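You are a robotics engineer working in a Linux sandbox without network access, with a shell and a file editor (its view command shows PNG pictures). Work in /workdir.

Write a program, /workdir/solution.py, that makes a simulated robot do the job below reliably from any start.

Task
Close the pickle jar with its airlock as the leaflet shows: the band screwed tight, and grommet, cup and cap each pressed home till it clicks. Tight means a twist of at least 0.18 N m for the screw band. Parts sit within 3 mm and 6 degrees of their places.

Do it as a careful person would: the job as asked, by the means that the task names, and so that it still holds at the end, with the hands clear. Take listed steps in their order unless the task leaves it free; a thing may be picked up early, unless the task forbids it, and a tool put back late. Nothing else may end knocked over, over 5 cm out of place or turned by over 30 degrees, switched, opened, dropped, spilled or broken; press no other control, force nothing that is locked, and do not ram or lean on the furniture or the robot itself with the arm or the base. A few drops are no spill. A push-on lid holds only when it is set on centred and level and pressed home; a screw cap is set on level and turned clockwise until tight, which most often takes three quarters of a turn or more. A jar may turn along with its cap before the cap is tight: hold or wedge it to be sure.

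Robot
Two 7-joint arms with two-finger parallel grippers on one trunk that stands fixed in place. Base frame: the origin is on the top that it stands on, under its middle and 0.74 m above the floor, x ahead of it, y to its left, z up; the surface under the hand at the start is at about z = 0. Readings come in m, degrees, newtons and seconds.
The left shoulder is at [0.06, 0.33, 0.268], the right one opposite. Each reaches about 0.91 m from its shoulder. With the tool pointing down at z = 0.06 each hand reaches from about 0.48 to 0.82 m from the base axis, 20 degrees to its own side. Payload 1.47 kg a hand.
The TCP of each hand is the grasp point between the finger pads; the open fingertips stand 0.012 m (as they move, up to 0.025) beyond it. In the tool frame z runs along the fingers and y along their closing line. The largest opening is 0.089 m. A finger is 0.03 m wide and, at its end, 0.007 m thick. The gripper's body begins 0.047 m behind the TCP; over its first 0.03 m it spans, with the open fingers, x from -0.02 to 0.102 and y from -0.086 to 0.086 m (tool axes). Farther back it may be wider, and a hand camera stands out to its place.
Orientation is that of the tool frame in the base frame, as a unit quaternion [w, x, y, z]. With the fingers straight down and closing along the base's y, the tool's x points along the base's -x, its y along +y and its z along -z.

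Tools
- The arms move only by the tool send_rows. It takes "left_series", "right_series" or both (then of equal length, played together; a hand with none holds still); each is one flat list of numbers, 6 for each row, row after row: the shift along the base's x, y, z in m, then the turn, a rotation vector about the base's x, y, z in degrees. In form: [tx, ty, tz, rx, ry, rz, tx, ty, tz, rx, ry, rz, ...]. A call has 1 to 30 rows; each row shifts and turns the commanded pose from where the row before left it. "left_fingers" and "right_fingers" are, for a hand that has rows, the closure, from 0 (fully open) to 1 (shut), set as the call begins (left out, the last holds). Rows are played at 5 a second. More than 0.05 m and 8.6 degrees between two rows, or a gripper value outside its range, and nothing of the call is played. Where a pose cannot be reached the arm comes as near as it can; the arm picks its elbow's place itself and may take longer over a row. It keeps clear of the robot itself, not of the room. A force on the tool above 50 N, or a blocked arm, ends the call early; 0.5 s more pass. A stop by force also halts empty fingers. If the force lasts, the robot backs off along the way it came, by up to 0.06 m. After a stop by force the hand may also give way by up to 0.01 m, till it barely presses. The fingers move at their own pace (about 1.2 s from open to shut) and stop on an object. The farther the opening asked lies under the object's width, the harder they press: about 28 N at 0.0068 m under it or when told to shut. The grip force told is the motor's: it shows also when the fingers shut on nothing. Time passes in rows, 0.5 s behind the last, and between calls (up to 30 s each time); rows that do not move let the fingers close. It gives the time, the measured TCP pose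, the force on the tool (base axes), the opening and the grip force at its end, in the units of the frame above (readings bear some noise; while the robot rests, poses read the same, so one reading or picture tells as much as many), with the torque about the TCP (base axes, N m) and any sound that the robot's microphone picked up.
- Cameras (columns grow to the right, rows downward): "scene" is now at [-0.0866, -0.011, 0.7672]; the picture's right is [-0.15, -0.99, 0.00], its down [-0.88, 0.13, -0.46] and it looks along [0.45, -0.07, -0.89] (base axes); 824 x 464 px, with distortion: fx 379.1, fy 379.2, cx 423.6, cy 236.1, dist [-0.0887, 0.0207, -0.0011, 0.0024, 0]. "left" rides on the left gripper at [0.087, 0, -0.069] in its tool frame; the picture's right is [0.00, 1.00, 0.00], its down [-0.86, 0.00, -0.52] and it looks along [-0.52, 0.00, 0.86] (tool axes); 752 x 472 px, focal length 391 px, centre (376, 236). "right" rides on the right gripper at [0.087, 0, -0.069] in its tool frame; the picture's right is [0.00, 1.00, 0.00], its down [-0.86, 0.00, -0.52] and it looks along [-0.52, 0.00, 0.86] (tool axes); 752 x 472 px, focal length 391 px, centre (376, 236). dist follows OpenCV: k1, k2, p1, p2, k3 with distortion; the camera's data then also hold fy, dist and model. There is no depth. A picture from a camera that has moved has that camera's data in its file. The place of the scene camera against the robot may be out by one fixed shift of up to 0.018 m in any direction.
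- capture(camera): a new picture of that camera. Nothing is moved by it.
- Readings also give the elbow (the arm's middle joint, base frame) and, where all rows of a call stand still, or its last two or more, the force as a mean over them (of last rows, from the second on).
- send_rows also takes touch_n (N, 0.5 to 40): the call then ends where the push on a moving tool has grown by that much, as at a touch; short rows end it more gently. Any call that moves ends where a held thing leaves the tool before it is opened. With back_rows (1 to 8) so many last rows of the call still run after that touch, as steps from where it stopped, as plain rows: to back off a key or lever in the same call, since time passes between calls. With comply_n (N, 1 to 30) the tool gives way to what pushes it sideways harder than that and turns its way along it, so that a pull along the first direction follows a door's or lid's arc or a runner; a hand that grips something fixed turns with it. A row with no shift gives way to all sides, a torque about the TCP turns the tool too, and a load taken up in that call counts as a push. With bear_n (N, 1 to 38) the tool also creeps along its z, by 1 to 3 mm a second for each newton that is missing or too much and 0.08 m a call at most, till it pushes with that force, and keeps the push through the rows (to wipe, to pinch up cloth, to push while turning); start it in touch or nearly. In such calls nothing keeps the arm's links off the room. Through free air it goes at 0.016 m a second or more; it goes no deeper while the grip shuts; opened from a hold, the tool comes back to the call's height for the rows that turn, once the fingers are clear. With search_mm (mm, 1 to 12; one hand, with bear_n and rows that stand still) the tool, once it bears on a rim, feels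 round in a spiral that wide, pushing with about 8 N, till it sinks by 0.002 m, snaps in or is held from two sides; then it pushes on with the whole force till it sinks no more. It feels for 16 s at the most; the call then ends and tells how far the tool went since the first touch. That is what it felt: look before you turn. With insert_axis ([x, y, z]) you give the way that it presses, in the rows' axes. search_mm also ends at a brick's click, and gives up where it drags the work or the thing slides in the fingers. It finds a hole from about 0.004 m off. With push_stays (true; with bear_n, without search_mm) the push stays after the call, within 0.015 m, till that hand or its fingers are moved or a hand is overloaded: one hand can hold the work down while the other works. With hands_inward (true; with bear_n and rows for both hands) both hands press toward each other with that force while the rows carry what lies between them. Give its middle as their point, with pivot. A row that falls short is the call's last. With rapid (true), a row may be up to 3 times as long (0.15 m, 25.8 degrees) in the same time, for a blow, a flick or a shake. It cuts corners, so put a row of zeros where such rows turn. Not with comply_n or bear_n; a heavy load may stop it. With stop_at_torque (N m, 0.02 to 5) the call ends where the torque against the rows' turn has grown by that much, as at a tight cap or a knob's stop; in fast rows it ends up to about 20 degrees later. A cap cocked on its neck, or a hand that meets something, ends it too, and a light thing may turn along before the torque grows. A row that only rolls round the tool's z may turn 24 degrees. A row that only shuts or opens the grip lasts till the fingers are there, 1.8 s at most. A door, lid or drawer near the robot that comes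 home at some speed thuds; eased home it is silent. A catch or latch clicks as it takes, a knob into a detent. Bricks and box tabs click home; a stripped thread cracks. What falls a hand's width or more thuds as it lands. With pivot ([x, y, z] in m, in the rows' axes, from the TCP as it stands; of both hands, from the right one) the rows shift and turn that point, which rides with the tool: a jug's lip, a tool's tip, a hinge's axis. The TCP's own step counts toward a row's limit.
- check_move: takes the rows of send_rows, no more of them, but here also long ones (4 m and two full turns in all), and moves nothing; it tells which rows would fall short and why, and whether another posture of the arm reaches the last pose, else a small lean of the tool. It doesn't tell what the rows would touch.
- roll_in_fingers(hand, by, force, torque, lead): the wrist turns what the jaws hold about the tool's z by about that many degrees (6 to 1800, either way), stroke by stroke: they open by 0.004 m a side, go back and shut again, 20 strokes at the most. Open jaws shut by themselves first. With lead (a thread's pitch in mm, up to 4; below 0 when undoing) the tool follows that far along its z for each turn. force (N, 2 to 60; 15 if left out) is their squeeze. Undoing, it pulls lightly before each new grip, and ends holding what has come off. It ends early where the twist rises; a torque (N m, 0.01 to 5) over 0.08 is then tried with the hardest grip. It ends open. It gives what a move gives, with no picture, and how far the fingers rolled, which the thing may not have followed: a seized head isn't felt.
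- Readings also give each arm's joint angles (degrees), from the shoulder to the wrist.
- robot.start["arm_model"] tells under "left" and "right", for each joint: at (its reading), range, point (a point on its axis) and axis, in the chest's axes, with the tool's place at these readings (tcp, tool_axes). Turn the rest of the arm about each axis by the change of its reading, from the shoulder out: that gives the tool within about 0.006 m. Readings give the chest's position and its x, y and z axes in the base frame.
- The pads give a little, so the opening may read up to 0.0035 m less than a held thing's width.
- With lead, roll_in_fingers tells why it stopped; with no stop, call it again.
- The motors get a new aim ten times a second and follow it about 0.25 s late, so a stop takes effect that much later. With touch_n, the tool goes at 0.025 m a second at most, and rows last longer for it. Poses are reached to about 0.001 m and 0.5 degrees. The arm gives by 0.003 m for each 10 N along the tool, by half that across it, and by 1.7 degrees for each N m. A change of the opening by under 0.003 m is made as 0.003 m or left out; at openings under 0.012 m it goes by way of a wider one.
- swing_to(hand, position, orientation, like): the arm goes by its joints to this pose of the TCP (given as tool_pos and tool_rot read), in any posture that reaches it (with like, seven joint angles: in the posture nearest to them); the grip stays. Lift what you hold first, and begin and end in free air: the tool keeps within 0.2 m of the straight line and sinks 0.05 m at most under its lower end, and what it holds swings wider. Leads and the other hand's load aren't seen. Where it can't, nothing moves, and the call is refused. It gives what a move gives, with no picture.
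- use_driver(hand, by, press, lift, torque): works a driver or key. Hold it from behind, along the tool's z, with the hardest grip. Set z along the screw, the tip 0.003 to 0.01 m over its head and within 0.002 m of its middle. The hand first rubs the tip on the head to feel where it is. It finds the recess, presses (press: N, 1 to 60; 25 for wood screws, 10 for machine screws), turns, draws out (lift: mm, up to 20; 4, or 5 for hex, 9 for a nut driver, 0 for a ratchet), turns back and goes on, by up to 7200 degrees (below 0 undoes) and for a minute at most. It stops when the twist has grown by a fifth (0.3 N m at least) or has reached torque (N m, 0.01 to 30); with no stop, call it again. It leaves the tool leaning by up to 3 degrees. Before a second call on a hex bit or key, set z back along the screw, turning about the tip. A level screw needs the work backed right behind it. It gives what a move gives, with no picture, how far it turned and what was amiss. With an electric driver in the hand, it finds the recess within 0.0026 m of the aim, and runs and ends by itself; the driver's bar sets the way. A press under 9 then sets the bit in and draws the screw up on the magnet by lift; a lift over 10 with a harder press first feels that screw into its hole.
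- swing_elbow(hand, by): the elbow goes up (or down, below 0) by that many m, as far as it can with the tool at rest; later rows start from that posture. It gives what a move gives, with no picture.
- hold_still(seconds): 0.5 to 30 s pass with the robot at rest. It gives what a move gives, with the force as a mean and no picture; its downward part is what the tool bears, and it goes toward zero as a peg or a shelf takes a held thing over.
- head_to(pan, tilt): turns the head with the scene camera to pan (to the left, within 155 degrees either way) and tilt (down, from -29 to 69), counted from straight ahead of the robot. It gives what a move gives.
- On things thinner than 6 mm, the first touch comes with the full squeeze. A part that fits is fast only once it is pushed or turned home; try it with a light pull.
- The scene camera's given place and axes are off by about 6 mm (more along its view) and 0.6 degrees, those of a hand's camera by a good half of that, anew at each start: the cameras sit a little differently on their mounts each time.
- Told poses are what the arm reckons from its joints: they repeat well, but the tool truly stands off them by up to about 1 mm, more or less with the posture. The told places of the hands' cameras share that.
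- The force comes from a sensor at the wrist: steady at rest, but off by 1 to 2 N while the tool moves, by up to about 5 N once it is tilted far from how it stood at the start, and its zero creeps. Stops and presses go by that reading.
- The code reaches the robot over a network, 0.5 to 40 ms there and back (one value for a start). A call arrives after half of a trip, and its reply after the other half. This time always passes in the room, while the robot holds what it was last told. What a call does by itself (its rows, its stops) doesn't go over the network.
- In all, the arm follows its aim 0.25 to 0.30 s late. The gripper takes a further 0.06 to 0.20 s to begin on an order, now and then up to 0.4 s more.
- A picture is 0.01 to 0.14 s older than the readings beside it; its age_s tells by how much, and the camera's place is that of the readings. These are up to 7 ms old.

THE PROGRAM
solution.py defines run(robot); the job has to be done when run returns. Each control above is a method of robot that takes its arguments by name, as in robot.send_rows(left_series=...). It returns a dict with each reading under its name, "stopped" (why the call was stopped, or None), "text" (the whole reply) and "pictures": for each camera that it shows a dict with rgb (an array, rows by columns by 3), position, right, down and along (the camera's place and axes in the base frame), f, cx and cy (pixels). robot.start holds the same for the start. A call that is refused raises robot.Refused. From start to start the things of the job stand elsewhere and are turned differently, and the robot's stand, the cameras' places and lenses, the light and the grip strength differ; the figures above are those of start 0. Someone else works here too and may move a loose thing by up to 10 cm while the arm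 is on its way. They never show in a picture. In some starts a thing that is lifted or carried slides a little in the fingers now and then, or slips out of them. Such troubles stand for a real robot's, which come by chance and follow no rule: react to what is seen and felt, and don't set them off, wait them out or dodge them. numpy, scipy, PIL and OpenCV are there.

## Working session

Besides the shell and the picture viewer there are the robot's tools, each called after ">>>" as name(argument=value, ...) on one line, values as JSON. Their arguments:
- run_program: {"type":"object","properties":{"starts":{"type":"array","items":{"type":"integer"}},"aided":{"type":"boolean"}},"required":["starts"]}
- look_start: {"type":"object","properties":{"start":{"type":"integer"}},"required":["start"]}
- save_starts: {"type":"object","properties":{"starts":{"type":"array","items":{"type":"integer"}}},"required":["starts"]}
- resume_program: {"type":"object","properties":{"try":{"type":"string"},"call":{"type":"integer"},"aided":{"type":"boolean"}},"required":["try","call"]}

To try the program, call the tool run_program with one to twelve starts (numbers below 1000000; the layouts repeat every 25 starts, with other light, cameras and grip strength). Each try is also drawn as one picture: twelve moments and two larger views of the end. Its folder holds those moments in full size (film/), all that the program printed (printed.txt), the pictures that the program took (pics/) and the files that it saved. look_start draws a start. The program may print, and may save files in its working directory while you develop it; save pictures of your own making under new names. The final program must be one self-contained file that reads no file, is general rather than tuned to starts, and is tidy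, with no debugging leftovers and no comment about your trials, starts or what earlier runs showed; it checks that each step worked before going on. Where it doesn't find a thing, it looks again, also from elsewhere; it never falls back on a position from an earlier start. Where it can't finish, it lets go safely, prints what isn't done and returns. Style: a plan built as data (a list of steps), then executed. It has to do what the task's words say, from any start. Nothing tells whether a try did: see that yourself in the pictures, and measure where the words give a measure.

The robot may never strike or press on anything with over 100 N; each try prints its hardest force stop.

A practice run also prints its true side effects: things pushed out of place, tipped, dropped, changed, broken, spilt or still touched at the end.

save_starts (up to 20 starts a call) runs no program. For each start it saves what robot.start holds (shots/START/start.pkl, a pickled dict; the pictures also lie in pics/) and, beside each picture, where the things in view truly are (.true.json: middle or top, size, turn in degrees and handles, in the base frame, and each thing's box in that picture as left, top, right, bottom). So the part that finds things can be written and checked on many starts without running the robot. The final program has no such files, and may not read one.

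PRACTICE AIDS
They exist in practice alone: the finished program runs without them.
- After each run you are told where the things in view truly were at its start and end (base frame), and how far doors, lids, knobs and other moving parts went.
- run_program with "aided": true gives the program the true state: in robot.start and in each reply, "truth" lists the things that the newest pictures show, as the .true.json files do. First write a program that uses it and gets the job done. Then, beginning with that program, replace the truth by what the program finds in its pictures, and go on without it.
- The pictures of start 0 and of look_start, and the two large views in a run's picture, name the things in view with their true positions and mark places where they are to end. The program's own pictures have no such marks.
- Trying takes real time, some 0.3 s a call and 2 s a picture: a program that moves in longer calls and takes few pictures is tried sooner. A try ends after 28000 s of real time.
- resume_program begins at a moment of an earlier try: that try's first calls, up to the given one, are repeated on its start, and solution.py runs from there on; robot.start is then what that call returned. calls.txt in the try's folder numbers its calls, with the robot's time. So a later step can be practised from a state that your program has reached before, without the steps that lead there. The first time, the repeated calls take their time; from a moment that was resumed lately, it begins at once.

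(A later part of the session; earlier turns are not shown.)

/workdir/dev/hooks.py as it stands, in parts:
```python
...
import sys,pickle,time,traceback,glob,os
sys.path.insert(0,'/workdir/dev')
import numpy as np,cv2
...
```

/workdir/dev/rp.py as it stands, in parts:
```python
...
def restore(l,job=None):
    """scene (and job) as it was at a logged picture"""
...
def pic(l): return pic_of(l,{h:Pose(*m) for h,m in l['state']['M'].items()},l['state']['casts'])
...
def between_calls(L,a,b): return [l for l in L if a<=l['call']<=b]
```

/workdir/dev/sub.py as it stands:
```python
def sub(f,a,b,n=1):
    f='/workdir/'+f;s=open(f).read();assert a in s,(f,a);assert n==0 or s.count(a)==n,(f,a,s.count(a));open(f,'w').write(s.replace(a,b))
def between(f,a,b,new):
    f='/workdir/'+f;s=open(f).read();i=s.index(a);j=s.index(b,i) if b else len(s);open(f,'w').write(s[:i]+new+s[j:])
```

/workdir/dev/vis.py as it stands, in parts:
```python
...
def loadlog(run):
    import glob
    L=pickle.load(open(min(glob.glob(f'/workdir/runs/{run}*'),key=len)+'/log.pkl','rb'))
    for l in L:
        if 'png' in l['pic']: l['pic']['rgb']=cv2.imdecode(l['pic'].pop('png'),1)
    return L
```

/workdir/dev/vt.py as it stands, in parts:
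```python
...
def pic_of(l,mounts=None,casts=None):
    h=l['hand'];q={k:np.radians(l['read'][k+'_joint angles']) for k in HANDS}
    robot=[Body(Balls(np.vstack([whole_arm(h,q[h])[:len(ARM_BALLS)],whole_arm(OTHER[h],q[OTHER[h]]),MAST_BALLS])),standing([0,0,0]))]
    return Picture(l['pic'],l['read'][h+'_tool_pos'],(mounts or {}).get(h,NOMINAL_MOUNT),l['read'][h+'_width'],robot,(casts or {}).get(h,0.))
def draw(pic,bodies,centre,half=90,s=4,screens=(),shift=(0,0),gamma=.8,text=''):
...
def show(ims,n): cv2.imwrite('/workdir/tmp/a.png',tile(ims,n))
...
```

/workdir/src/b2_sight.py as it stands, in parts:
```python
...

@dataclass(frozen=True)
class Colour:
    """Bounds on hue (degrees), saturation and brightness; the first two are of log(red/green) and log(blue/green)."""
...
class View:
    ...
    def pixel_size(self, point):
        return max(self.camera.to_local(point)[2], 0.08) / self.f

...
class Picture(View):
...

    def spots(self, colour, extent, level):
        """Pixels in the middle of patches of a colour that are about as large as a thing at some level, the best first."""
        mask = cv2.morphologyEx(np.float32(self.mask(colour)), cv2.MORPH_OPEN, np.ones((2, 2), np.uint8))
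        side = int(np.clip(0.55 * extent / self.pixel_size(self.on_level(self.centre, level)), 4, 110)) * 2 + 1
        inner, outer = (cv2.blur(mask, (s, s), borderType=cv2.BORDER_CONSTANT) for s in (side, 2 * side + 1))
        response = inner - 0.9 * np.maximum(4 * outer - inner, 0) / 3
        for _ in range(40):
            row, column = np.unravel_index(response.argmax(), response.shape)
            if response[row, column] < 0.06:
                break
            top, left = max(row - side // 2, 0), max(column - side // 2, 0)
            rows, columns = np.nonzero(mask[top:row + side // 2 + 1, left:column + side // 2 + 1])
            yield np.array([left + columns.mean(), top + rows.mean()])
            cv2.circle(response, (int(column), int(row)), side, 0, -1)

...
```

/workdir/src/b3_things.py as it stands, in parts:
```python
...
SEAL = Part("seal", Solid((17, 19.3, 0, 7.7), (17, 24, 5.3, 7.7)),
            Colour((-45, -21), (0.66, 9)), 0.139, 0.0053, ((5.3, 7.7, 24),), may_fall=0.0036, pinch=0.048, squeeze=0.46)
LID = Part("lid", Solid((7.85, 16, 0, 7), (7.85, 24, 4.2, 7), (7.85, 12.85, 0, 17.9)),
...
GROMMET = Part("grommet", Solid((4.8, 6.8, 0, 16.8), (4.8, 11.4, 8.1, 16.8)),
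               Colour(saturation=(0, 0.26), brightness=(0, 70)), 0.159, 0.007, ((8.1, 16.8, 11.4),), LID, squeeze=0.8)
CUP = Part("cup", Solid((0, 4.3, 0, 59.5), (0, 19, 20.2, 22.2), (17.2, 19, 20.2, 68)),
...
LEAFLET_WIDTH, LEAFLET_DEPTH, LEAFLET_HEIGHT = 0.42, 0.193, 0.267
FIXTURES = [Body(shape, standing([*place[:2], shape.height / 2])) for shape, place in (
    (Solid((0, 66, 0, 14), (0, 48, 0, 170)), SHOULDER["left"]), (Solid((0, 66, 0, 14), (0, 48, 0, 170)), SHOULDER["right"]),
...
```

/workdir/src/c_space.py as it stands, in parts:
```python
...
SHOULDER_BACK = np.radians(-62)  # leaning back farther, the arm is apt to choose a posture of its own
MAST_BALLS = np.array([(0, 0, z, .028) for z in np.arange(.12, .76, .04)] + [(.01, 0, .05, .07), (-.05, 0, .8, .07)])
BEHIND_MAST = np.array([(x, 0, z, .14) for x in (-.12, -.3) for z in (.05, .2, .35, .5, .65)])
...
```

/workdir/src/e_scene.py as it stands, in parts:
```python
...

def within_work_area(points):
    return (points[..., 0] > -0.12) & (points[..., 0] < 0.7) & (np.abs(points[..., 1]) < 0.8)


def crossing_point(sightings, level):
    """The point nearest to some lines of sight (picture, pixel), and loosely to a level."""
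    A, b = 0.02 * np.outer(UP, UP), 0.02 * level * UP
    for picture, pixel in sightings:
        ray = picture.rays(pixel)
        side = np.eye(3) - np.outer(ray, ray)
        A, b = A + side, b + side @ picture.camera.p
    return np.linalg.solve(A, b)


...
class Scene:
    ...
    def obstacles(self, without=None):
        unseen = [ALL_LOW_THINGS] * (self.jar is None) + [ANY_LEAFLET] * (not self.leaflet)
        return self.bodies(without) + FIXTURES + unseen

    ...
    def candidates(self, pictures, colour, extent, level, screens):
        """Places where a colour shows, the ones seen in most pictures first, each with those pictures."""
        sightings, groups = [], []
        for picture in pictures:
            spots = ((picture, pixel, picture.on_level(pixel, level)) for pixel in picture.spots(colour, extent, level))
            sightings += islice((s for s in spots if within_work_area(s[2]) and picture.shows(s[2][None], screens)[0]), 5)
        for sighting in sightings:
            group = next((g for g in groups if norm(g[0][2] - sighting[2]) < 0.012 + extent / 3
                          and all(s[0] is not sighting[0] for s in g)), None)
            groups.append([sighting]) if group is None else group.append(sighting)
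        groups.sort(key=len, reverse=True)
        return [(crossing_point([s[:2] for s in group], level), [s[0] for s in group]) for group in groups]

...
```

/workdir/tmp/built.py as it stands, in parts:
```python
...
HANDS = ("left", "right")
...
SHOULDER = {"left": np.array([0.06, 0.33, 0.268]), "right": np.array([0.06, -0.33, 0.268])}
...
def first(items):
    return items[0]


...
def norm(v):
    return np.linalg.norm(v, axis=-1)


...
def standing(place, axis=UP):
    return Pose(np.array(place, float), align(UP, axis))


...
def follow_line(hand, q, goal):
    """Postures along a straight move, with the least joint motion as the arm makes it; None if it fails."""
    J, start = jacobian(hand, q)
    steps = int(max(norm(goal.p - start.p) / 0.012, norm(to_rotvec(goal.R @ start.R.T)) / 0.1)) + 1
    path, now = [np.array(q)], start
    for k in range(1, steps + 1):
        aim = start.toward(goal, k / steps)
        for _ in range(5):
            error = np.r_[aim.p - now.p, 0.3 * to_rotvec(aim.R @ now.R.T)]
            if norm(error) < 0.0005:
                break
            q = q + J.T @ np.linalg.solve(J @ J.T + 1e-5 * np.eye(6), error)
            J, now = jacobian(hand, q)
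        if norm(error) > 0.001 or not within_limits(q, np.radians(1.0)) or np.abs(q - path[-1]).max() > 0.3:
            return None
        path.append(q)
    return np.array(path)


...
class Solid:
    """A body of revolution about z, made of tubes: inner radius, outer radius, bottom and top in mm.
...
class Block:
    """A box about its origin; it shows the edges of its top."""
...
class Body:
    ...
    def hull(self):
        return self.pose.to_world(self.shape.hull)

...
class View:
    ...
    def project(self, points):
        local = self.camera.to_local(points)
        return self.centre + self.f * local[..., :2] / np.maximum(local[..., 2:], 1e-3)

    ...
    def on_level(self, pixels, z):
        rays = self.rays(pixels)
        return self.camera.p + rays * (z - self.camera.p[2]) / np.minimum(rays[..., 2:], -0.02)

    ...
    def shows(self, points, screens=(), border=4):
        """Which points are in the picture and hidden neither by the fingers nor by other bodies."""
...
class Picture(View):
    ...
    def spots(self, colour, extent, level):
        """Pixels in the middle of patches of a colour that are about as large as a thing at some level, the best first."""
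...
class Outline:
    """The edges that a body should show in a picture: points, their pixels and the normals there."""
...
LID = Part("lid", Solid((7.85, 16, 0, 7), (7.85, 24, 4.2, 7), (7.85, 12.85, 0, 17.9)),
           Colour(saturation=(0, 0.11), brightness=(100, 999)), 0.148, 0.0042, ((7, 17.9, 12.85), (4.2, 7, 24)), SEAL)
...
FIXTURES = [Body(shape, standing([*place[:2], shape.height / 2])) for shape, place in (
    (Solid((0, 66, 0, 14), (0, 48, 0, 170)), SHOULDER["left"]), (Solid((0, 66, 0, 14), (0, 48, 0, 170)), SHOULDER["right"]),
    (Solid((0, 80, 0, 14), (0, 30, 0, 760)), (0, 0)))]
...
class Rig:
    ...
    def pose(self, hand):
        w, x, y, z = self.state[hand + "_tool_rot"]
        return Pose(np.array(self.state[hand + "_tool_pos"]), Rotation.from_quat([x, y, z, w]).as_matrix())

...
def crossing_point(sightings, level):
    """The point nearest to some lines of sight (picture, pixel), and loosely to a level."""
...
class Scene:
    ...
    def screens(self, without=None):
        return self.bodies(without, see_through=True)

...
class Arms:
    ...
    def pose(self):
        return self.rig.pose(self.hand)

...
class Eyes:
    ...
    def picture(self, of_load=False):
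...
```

View /workdir/tmp/a.png

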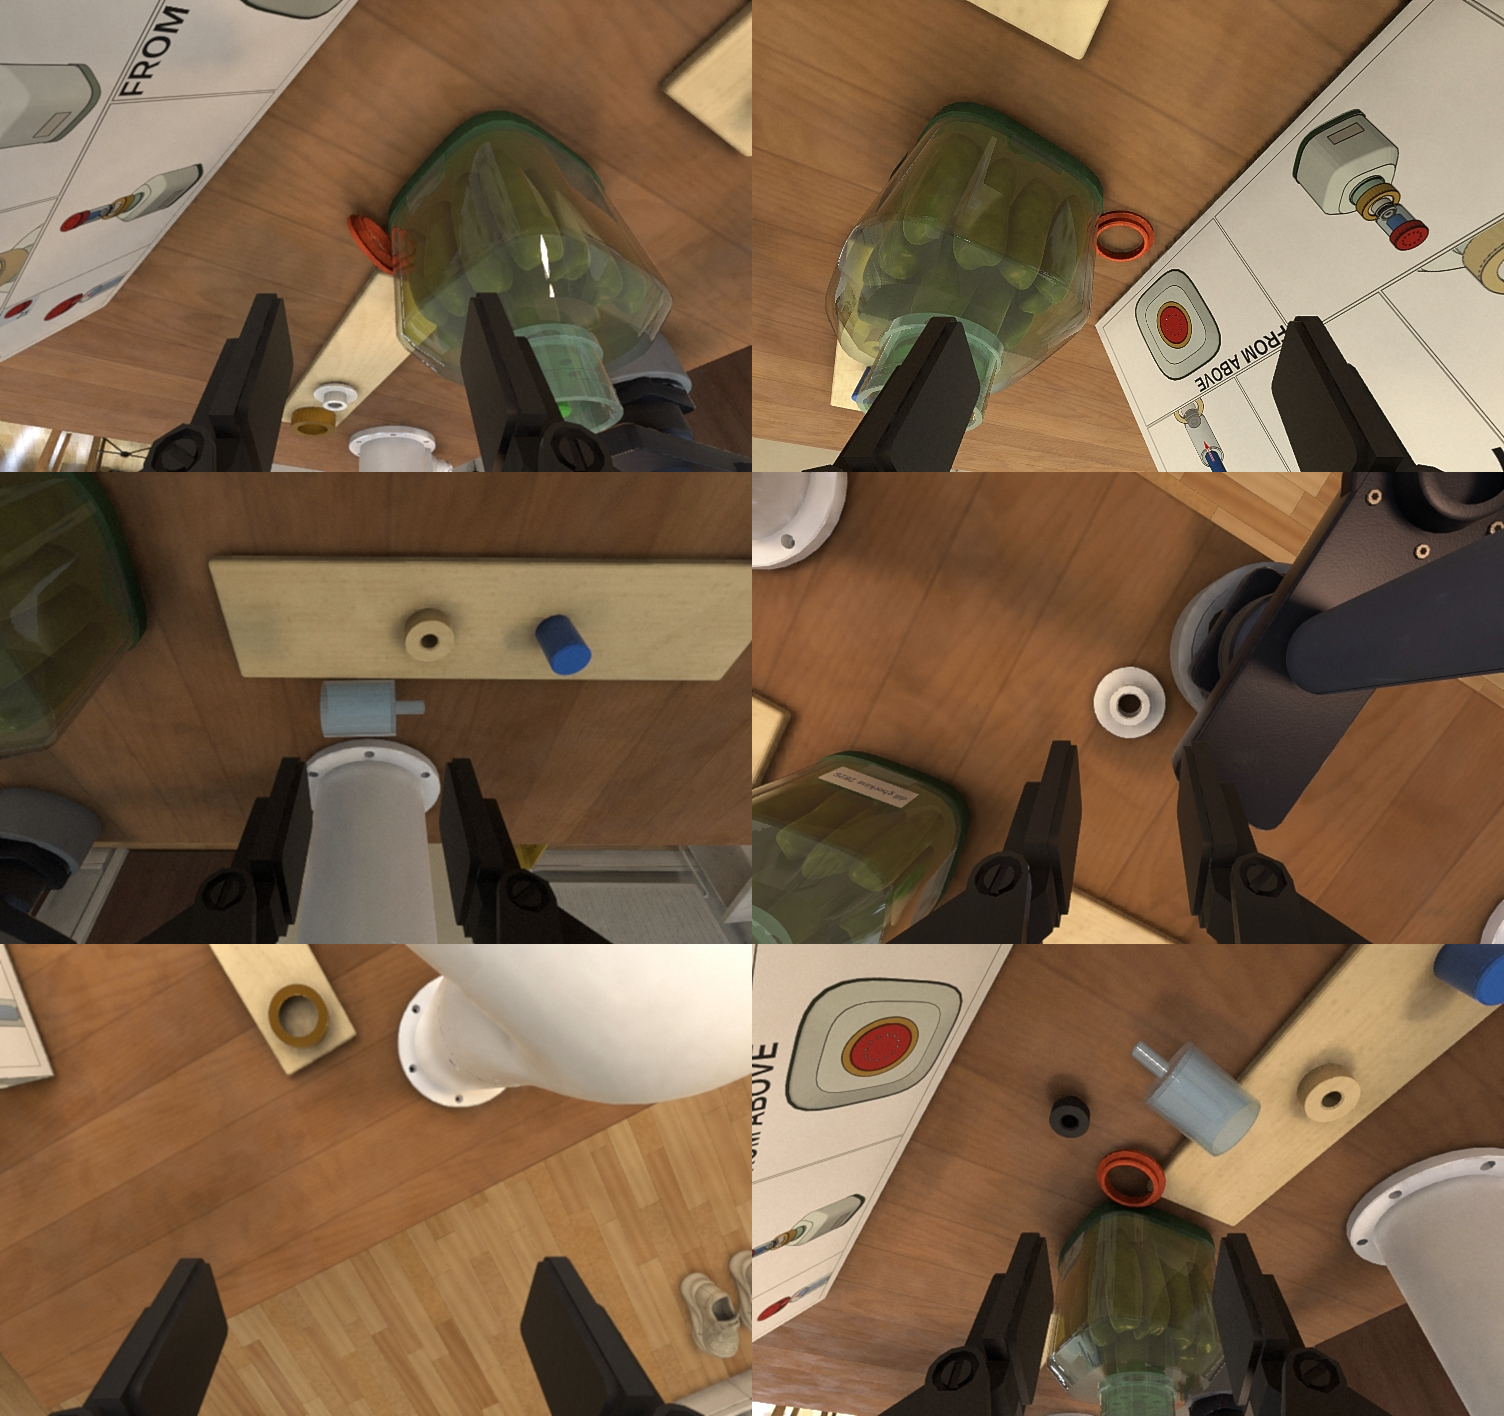

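```bash
cd /workdir; cat > dev/t20.py <<'E'
from rp import *
ims=[]
L=loadlog('037_start1018');ls=[l for l in L if 123<=l['call']<=170]
ls=[ls[k] for k in (0,1,2,3)]
for l in ls:
    p=pic(l);im=np.uint8(255*(p.rgb[...,::-1]/255)**.6).copy()
    for b in FIXTURES:
        for u in Outline(b,p,[]).pixels: cv2.circle(im,tuple(int(v) for v in u),1,(255,255,0),-1)
    ims.append(im);print(l['call'],l['hand'],p.camera.p*1000,p.camera.axis)
cv2.imwrite('/workdir/tmp/a.png',np.vstack([np.hstack(ims[k:k+2]) for k in (0,2)]))
E
cd dev; OMP_NUM_THREADS=1 python3 t20.py; ls ../runs/037_start1018
```

```text
125 right [176.6 -26.1 412.1] [ 0.2 -0.1 -1. ]
127 right [ 176.6 -132.8  411.7] [ 0.2  0.1 -1. ]
129 right [ 221.6 -138.9  198.7] [-0.6  0.3 -0.7]
131 right [221.1  40.9 199.2] [-0.6 -0.3 -0.7]
calls.txt
film
film.png
log.pkl
log.txt
pics
printed.txt
solution.py
```

View /workdir/tmp/a.png

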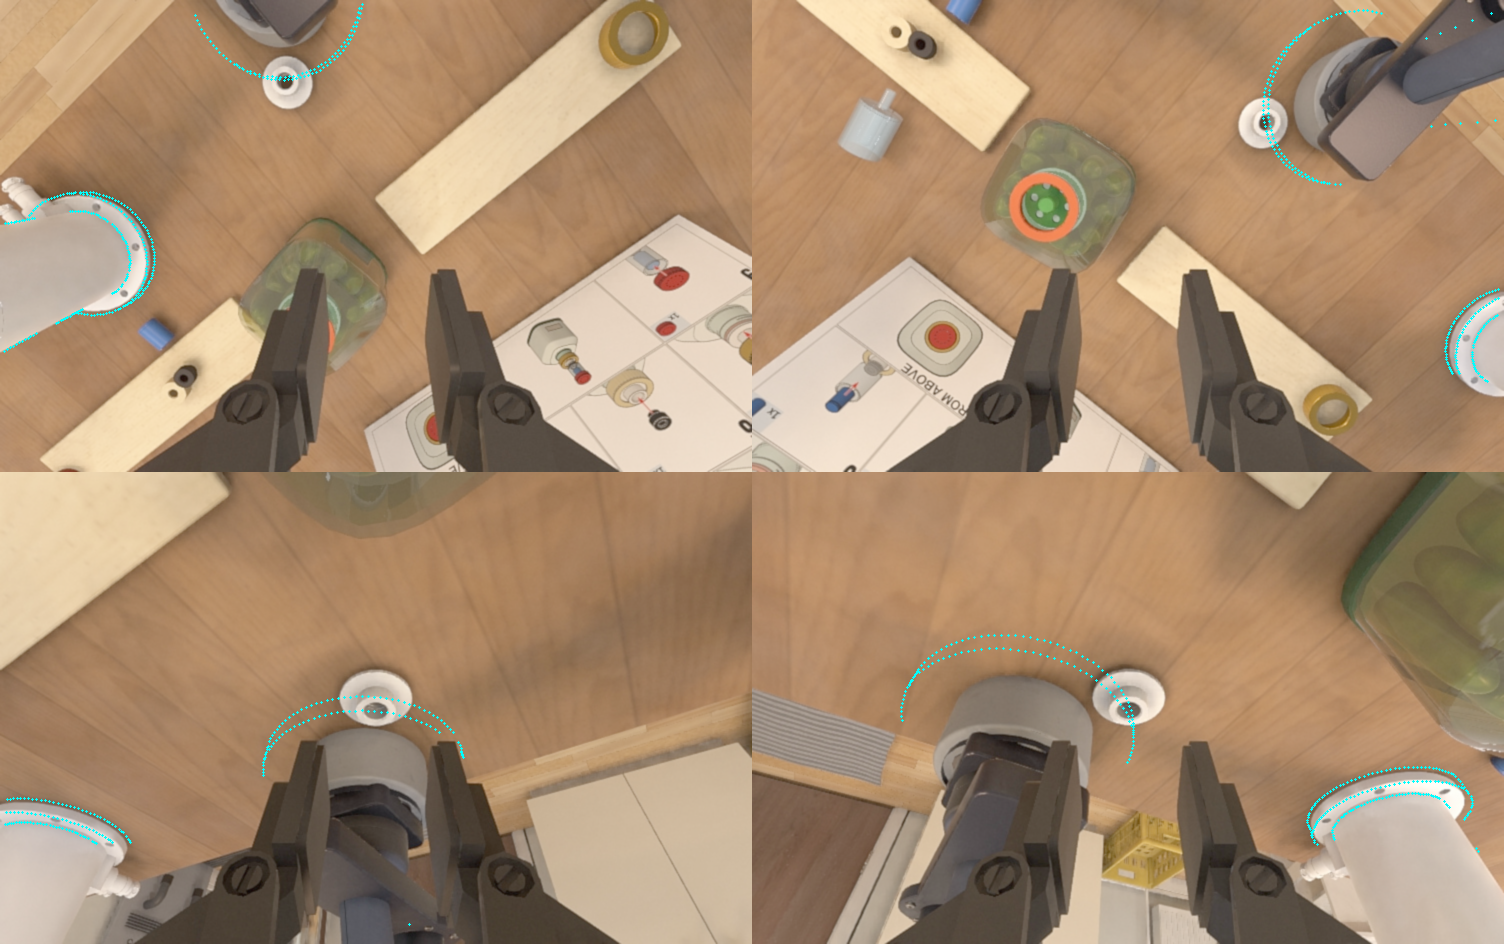

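```bash
cd /workdir; cat > dev/t20.py <<'E'
from rp import *
ims=[]
out=[]
for run in ('037_start1018','037_start1014','035_start11','035_start5'):
    L=loadlog(run)
    for l in L:
        p=pic_of(l) if 'state' not in l else None
        h=l['hand'];pc=l['pic'];c=np.array(pc['position']);R=np.c_[pc['right'],pc['down'],pc['along']]
        loc=(np.array([[0,0,.05],[0,0,.25]])-c)@R;u=loc[:,:2]/loc[:,2:]*391
        if (loc[:,2]>.15).all() and (np.abs(u[:,0])<330).all() and (u[:,1]<60).all() and (u[:,1]>-220).all(): out.append((run,l))
print(len(out))
sel=out[::max(1,len(out)//6)][:6]
for run,l in sel:
    p=pic_of(l);im=np.uint8(255*(p.rgb[...,::-1]/255)**.5).copy()
    for z in np.arange(0,.4,.05):
        u=p.project(np.array([0,0,z]));cv2.circle(im,tuple(int(v) for v in u),2,(255,255,0),-1)
    ims.append(im);print(run,l['call'],l['hand'],p.camera.p*1000,l['read'].get('head pan, tilt'))
while len(ims)<6: ims.append(ims[0]*0)
cv2.imwrite('/workdir/tmp/a.png',np.vstack([np.hstack(ims[k:k+2]) for k in (0,2,4)]))
E
cd dev; OMP_NUM_THREADS=1 python3 t20.py
```

```text
2
035_start11 360 left [ 68.6 -97.5 411.3] [-16.8, 63.0]
035_start5 435 right [  -2.  -122.4  411.2] [-22.1, 62.9]
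```

View /workdir/tmp/a.png

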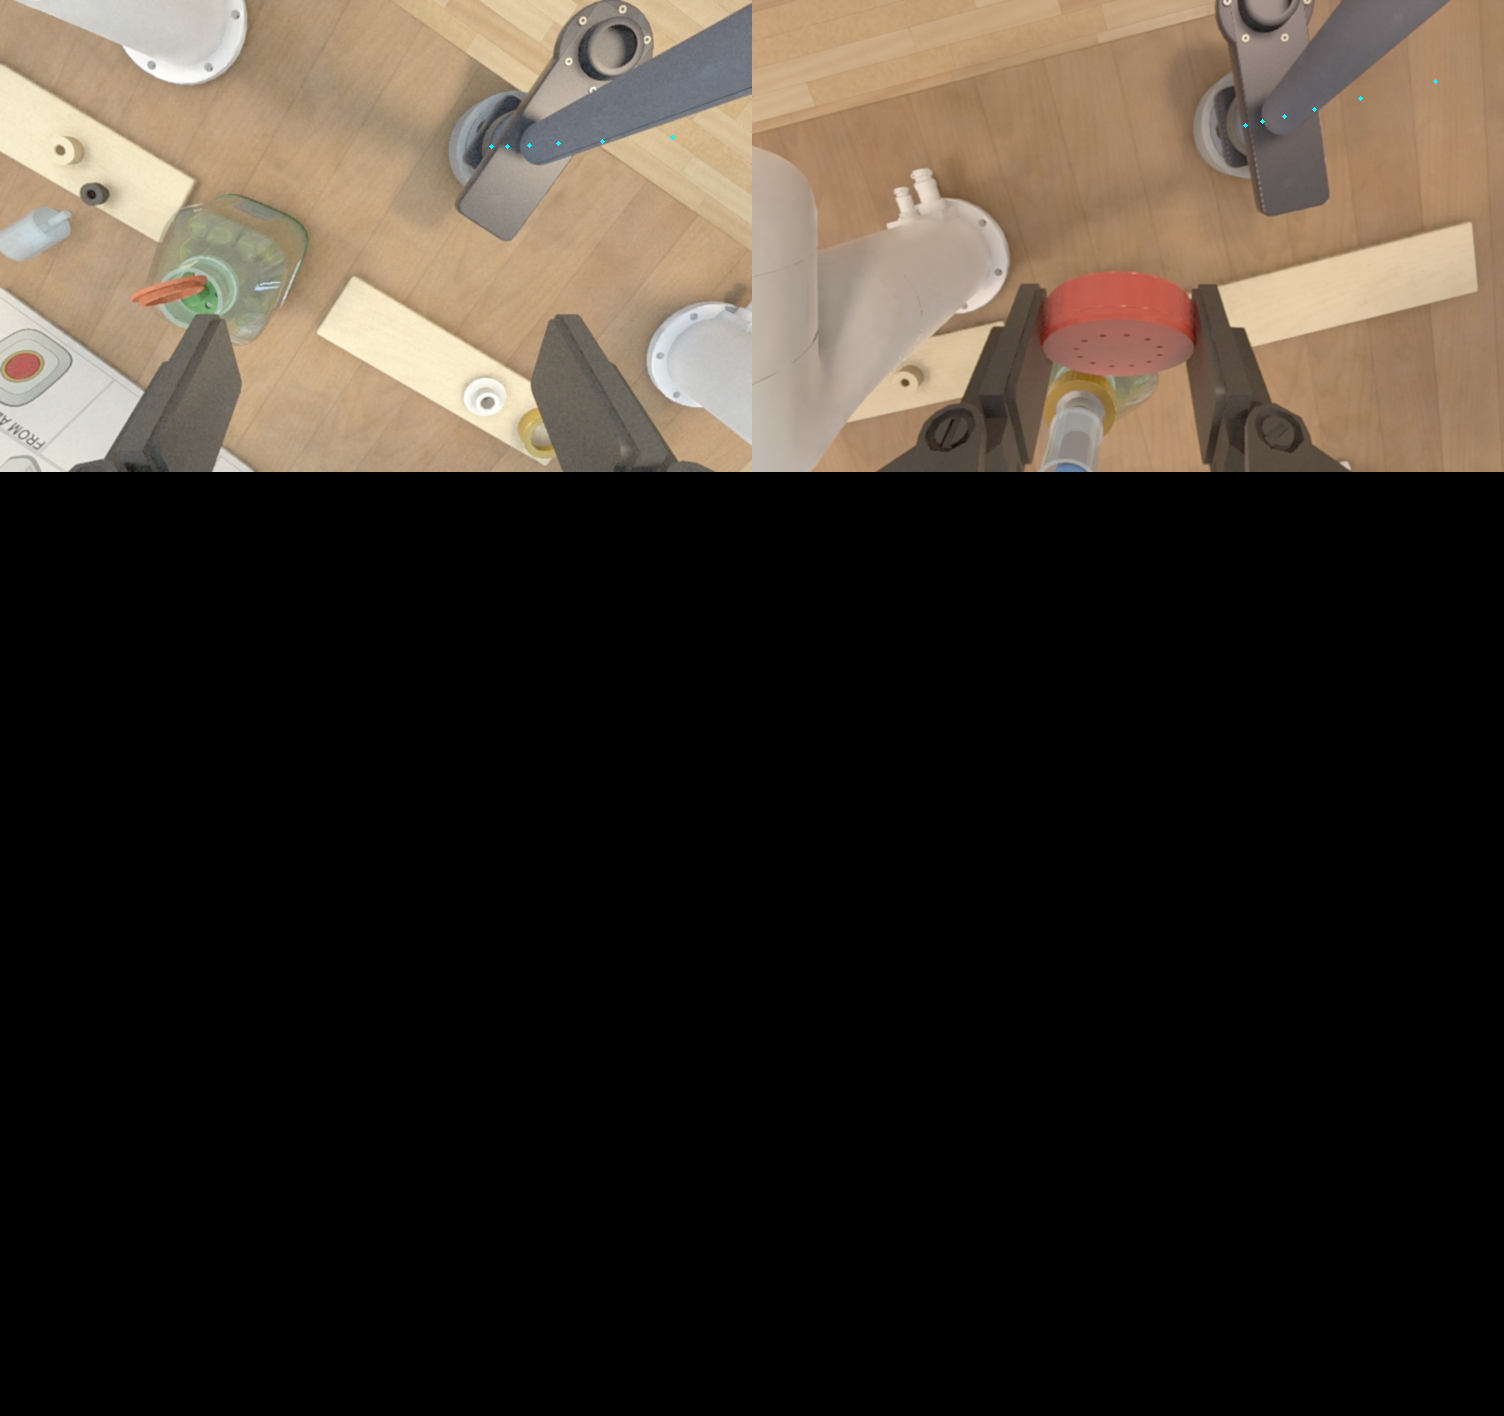

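```bash
cd /workdir; cat > dev/t20.py <<'E'
from rp import *
S=[]
for run,call,px in (('035_start11',360,[(458,207),(508,240),(610,45),(535,145)]),('035_start5',435,[(510,216),(576,203),(515,-5),(526,115)]),('037_start1018',127,[(568,140),(616,180),None,(668,85)])):
    l=[l for l in loadlog(run) if l['call']==call][0];p=pic_of(l);S.append((p,px));print(l['read']['head pan, tilt'])
for k in range(4):
    s=[(p,np.array(px[k],float)) for p,px in S if px[k]]
    x=crossing_point(s,.13);print(x*1000,[(p.project(x)-u).round() for p,u in s])
p=S[0][0]
for z in (.3,.35): print(p.on_level(np.array([[750,12.],[750,95]]),z)*1000)
E
cd dev; OMP_NUM_THREADS=1 python3 t20.py
```

```text
[-16.8, 63.0]
[-22.1, 62.9]
[-24.3, 64.3]
[ 70.8 -26.1 103.5] [array([-8., -3.]), array([ 5., -2.]), array([3., 1.])]
[ 70.8  21.  111.3] [array([-6., -2.]), array([ 3., -1.]), array([4., 2.])]
[-81.9  -1.4 115.2] [array([-4., -3.]), array([ 5., -1.])]
[ -1.3  -2.6 107.4] [array([-4., -3.]), array([ 6., -0.]), array([-0., -1.])]
[[-13.5 -34.4 300. ]
 [  1.6 -20.1 300. ]]
[[ 23.4 -62.8 350. ]
 [ 31.7 -54.9 350. ]]
```

```bash
cd /workdir; cat > dev/t20.py <<'E'
from rp import *
L=loadlog('037_start1014');ims=[]
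x=np.array([.32,-.162,.009])
for l in between_calls(L,117,230):
    p=pic(l);sc=restore(l);b=Body(LID.shape,standing(x));sh=p.shows(b.hull(),sc.screens(LID)).mean()
    if sh>.15:
        print(l['call'],l['tag'],'%.2f'%sh,[np.round(p.on_level(u,.017)*1000)[:2] for u in islice(p.spots(LID.colour,.048,.017),40) if norm(p.on_level(u,.017)-x)<.04])
        ims.append(draw(p,[],x,60,2.5,text=f"{l['call']} {sh:.2f}"))
print(sc.jar.p,[b.pose.p for b in sc.leaflet])
show(ims[:10],5)
E
cd dev; OMP_NUM_THREADS=1 python3 t20.py
```

```text
123 /mount:lid/locate:lid/survey 0.47 [array([ 343., -162.])]
125 /mount:lid/locate:lid/survey 0.81 [array([ 328., -166.])]
139 /mount:lid/locate:lid/survey 0.94 [array([ 331., -160.])]
141 /mount:lid/locate:lid/survey 0.94 [array([ 322., -161.])]
144 /mount:lid/locate:lid/survey 0.62 [array([ 344., -161.])]
167 /mount:lid/locate:lid 0.94 [array([ 329., -161.])]
169 /mount:lid/locate:lid 0.78 [array([ 326., -157.])]
172 /mount:lid/locate:lid 0.94 [array([ 336., -163.])]
175 /mount:lid/locate:lid 0.94 [array([ 334., -173.]), array([ 299., -163.])]
178 /mount:lid/locate:lid 0.76 [array([ 344., -177.])]
181 /mount:lid/locate:lid 0.93 [array([ 324., -159.])]
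186 /mount:lid/locate:lid 0.94 [array([ 308., -159.])]
189 /mount:lid/locate:lid 0.94 [array([ 328., -160.])]
192 /mount:lid/locate:lid 0.94 [array([ 321., -160.])]
195 /mount:lid/locate:lid 0.94 [array([ 334., -161.])]
199 /mount:lid/locate:lid 0.93 [array([ 334., -173.])]
202 /mount:lid/locate:lid 0.76 [array([ 343., -178.])]
206 /mount:lid/locate:lid 0.94 [array([ 354., -179.])]
211 /mount:lid/locate:lid 0.94 [array([ 326., -159.])]
214 /mount:lid/locate:lid 0.94 [array([ 321., -160.])]
217 /mount:lid/locate:lid 0.94 [array([ 336., -162.])]
220 /mount:lid/locate:lid 0.94 [array([ 333., -173.])]
223 /mount:lid/locate:lid 0.74 [array([ 339., -164.])]
226 /mount:lid/locate:lid 0.94 [array([ 331., -163.])]
[ 0.2 -0.2 -0. ] [array([ 0.4, -0.1,  0.1]), array([ 0.5, -0.1,  0.1])]
```

View /workdir/tmp/a.png

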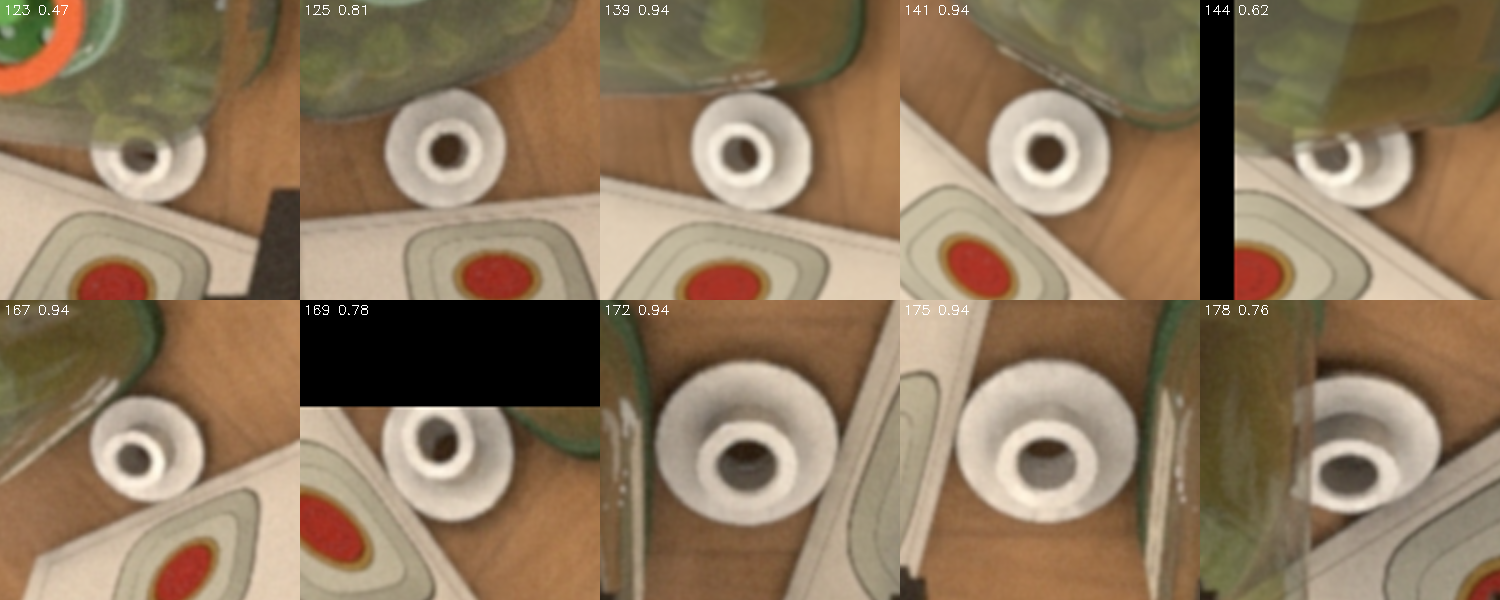

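```bash
cd /workdir; cp -r src tmp/src_v5
cat > tmp/e1.py <<'E'
import sys;sys.path.insert(0,'/workdir/dev')
from sub import *
between('src/b3_things.py','FIXTURES = ','ALL_LOW_THINGS','''ARM_FOOT, MAST_FOOT = Solid((0, 66, 0, 14), (0, 48, 0, 170)), Solid((0, 52, 0, 48), (0, 38, 0, 100), (0, 18, 0, 760))
FIXTURES = [Body(ARM_FOOT, standing([*SHOULDER[hand][:2], ARM_FOOT.height / 2])) for hand in HANDS] + [
    Body(MAST_FOOT, standing([0, 0, MAST_FOOT.height / 2])), Body(Block(0.19, 0.058, 0.024), standing([-0.02, 0, 0.108]))]
''')
sub('src/b3_things.py','((5.3, 7.7, 24),), may_fall=0.0036, pinch=0.048, squeeze=0.46)','((5.3, 7.7, 24), (0, 5.3, 19.3)),\n            may_fall=0.0036, pinch=0.048, squeeze=0.46)')
sub('src/b3_things.py','((8.1, 16.8, 11.4),), LID, squeeze=0.8)','((8.1, 16.8, 11.4), (0, 8.1, 6.8)),\n               LID, squeeze=0.8)')
sub('src/c_space.py','[(.01, 0, .05, .07), (-.05, 0, .8, .07)])','[(0, 0, .04, .05), (.04, 0, .1, .03), (-.05, 0, .8, .07)])')
between('src/b2_sight.py','    def spots(','        side = int(np.clip(0.55','''    def spots(self, colour, extent, level, screens):
        """Pixels in the middle of patches of a colour that are about as large as a thing at some level, the best first."""
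        mask = cv2.morphologyEx(np.float32(self.mask(colour)), cv2.MORPH_OPEN, np.ones((2, 2), np.uint8))
        cells = cv2.resize(mask, tuple(self.size // 4), interpolation=cv2.INTER_AREA) > 0
        if cells.any():
            places = self.on_level(4 * np.argwhere(cells)[:, ::-1] + 1.5, level)
            cells[cells] = within_work_area(places) & self.shows(places, screens, 0)
            mask *= cv2.resize(np.float32(cells), tuple(self.size), interpolation=cv2.INTER_NEAREST)
''')
sub('src/b2_sight.py','''@dataclass(frozen=True)
class Colour:''','''def within_work_area(points):
    return (points[..., 0] > -0.12) & (points[..., 0] < 0.7) & (np.abs(points[..., 1]) < 0.8)


@dataclass(frozen=True)
class Colour:''')
between('src/e_scene.py','def within_work_area','def crossing_point','')
between('src/e_scene.py','        sightings, groups = [], []','        for sighting in sightings','''        sightings, groups = [(picture, pixel, picture.on_level(pixel, level)) for picture in pictures
                             for pixel in picture.spots(colour, extent, level, screens)], []
''')
sub('src/b2_sight.py','for _ in range(40):','for _ in range(5):')
E
python3 tmp/e1.py; cat dev/t_scene.py; sed -n '/def spots/,/def contrast/p' src/b2_sight.py
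```

```text
from vt import *
np.set_printoptions(precision=1,suppress=True,linewidth=150)
TN={'guard':'pickle guard','seal':'rubber seal','lid':'airlock lid','band':'screw band','grommet':'rubber grommet','cup':'airlock cup','bell':'floating bell','cap':'vented cap'}
def setup(run):
    L,M=load_run(run);S=[l for l in L if l['tag'].startswith('survey')]
    casts={h:pic_of([l for l in S if l['hand']==h][1]).colour_cast() for h in HANDS}
    P=[pic_of(l,M,casts) for l in S];T={}
    for l in S:
        for t in l['truth']: T.setdefault(t['name'],t)
    return L,M,casts,P,T
if __name__=='__main__':
  for run in ALL[int(sys.argv[1])::2]:
    L,M,casts,P,T=setup(run);sc=Scene();t0=time.time();out=run[4:]
    sc.find_leaflet(P);t=T['airlock leaflet'];c=(sc.leaflet[0].pose.p+sc.leaflet[1].pose.p)/2
    out+=f" leaf {(c-t['centre'])[:2]*1000} {np.degrees(np.arctan2(sc.leaflet[0].pose.R[1,0],sc.leaflet[0].pose.R[0,0]))-90-t['yaw']:.0f} w{sc.leaflet[0].shape.half[1]*2:.2f}"
    ok=sc.find_jar(P);t=T['pickle jar']
    out+=f" jar {(sc.jar.p-t['centre'])[:2]*1000} {(np.degrees(np.arctan2(sc.jar.R[1,0],sc.jar.R[0,0]))-t['yaw']+45)%90-45:.0f}" if ok else ' NOJAR'
    sc.find_boards(P)
    out+=' boards '+' '.join('S' if b.shape is SOCKET else '%.1f'%min(norm((b.pose.p-T[n]['centre'])[:2])*1000 for n in('lid board','airlock board') if n in T) for b in sc.boards)+' t%.1f\n    '%(time.time()-t0)
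    for part in PARTS:
        f=sc.find_part(part,P);t=T.get(TN[part.name])
        if f is None: out+=f' {part.name} NONE';continue
        sc.loose[part]=f.pose
        e=norm(f.pose.p-t['centre'])*1000;da=f.pose.tilt-t['tilt']
        out+=f" {part.name} {e:.1f}/{da:.0f}/{f.support:.2f}"+('!!' if e>4 or abs(da)>10 else '')
    out+='\n   near'
    for part in PARTS:
        ls=[l for l in L if l['tag'].startswith(TN[part.name])]
        if len(ls)<2: continue
        t=tget(ls[0],TN[part.name]);f=sc.find_part(part,[pic_of(l,M,casts) for l in ls],np.array(t['centre']))
        if f is None: out+=f' {part.name} NONE';continue
        e=norm(f.pose.p-t['centre'])*1000;da=f.pose.tilt-t['tilt']
        out+=f" {part.name} {e:.1f}/{da:.0f}/{f.support:.2f}"+('!!' if e>2.5 or abs(da)>5 else '')
    print(out,' t%.1f'%(time.time()-t0),flush=True)
    def spots(self, colour, extent, level, screens):
        """Pixels in the middle of patches of a colour that are about as large as a thing at some level, the best first."""
        mask = cv2.morphologyEx(np.float32(self.mask(colour)), cv2.MORPH_OPEN, np.ones((2, 2), np.uint8))
        cells = cv2.resize(mask, tuple(self.size // 4), interpolation=cv2.INTER_AREA) > 0
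        if cells.any():
            places = self.on_level(4 * np.argwhere(cells)[:, ::-1] + 1.5, level)
            cells[cells] = within_work_area(places) & self.shows(places, screens, 0)
            mask *= cv2.resize(np.float32(cells), tuple(self.size), interpolation=cv2.INTER_NEAREST)
        side = int(np.clip(0.55 * extent / self.pixel_size(self.on_level(self.centre, level)), 4, 110)) * 2 + 1
        inner, outer = (cv2.blur(mask, (s, s), borderType=cv2.BORDER_CONSTANT) for s in (side, 2 * side + 1))
        response = inner - 0.9 * np.maximum(4 * outer - inner, 0) / 3
        for _ in range(5):
            row, column = np.unravel_index(response.argmax(), response.shape)
            if response[row, column] < 0.06:
                break
            top, left = max(row - side // 2, 0), max(column - side // 2, 0)
            rows, columns = np.nonzero(mask[top:row + side // 2 + 1, left:column + side // 2 + 1])
            yield np.array([left + columns.mean(), top + rows.mean()])
            cv2.circle(response, (int(column), int(row)), side, 0, -1)

    def contrast(self, pixels, normals):
```

```bash
cd /workdir; cat > tmp/e1.py <<'E'
import sys;sys.path.insert(0,'/workdir/dev')
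from sub import *
between('src/b2_sight.py','        mask = cv2.morphologyEx(np.float32(self.mask(colour))','        for _ in range(5):','''        whole = cv2.morphologyEx(np.float32(self.mask(colour)), cv2.MORPH_OPEN, np.ones((2, 2), np.uint8))
        cells = cv2.resize(whole, tuple(self.size // 4), interpolation=cv2.INTER_AREA) > 0
        if not cells.any():
            return
        places = self.on_level(4 * np.argwhere(cells)[:, ::-1] + 1.5, level)
        cells[cells] = within_work_area(places) & self.shows(places, screens, 0)
        mask = whole * cv2.resize(np.float32(cells), tuple(self.size), interpolation=cv2.INTER_NEAREST)
        side = int(np.clip(0.55 * extent / self.pixel_size(self.on_level(self.centre, level)), 4, 110)) * 2 + 1
        inner, middle, outer = (cv2.blur(layer, (s, s), borderType=cv2.BORDER_CONSTANT) for layer, s in (
            (mask, side), (mask + whole, side), (mask + whole, 2 * side + 1)))
        response = inner - 0.15 * np.maximum(4 * outer - middle, 0)
''')
E
python3 tmp/e1.py; cd dev; export OMP_NUM_THREADS=1; (python3 t_scene.py 0 > ../tmp/s0.txt 2>&1 & python3 t_scene.py 1 > ../tmp/s1.txt 2>&1; wait); cat ../tmp/s0.txt ../tmp/s1.txt | grep -oE "^start[0-9]+|[a-z]+ [^ ]*!!|[a-z]+ NONE|NOJAR|Error.*| t[0-9.]+$" | tr '\n' ' '
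```

```text
start26  t2.2 lid NONE  t33.7 start34  t2.5  t33.9 start39  t2.3 bell 2.8/8/0.92!!  t32.0 start52  t2.3 cup 4.0/-0/0.64!!  t37.6 start56  t2.4  t35.6 start60  t2.2  t28.8 start65  t1.8 lid NONE  t16.9 start69  t2.1 bell 4.0/12/0.97!!  t28.8 start73  t1.9  t28.0 start29  t2.2  t30.3 start36  t2.1  t30.6 start43  t2.2 guard 5.9/2/0.84!! seal 4.3/1/0.88!! lid 5.4/0/0.88!! bell 4.1/-1/0.81!! cap 5.5/2/0.84!!  t27.3 start53  t2.6  t33.8 start58  t2.2  t31.2 start62  t2.7  t27.3 start66  t2.2 cap 3.3/6/0.66!!  t31.9 start71  t1.9  t25.2 start74  t1.9  t27.0 
```

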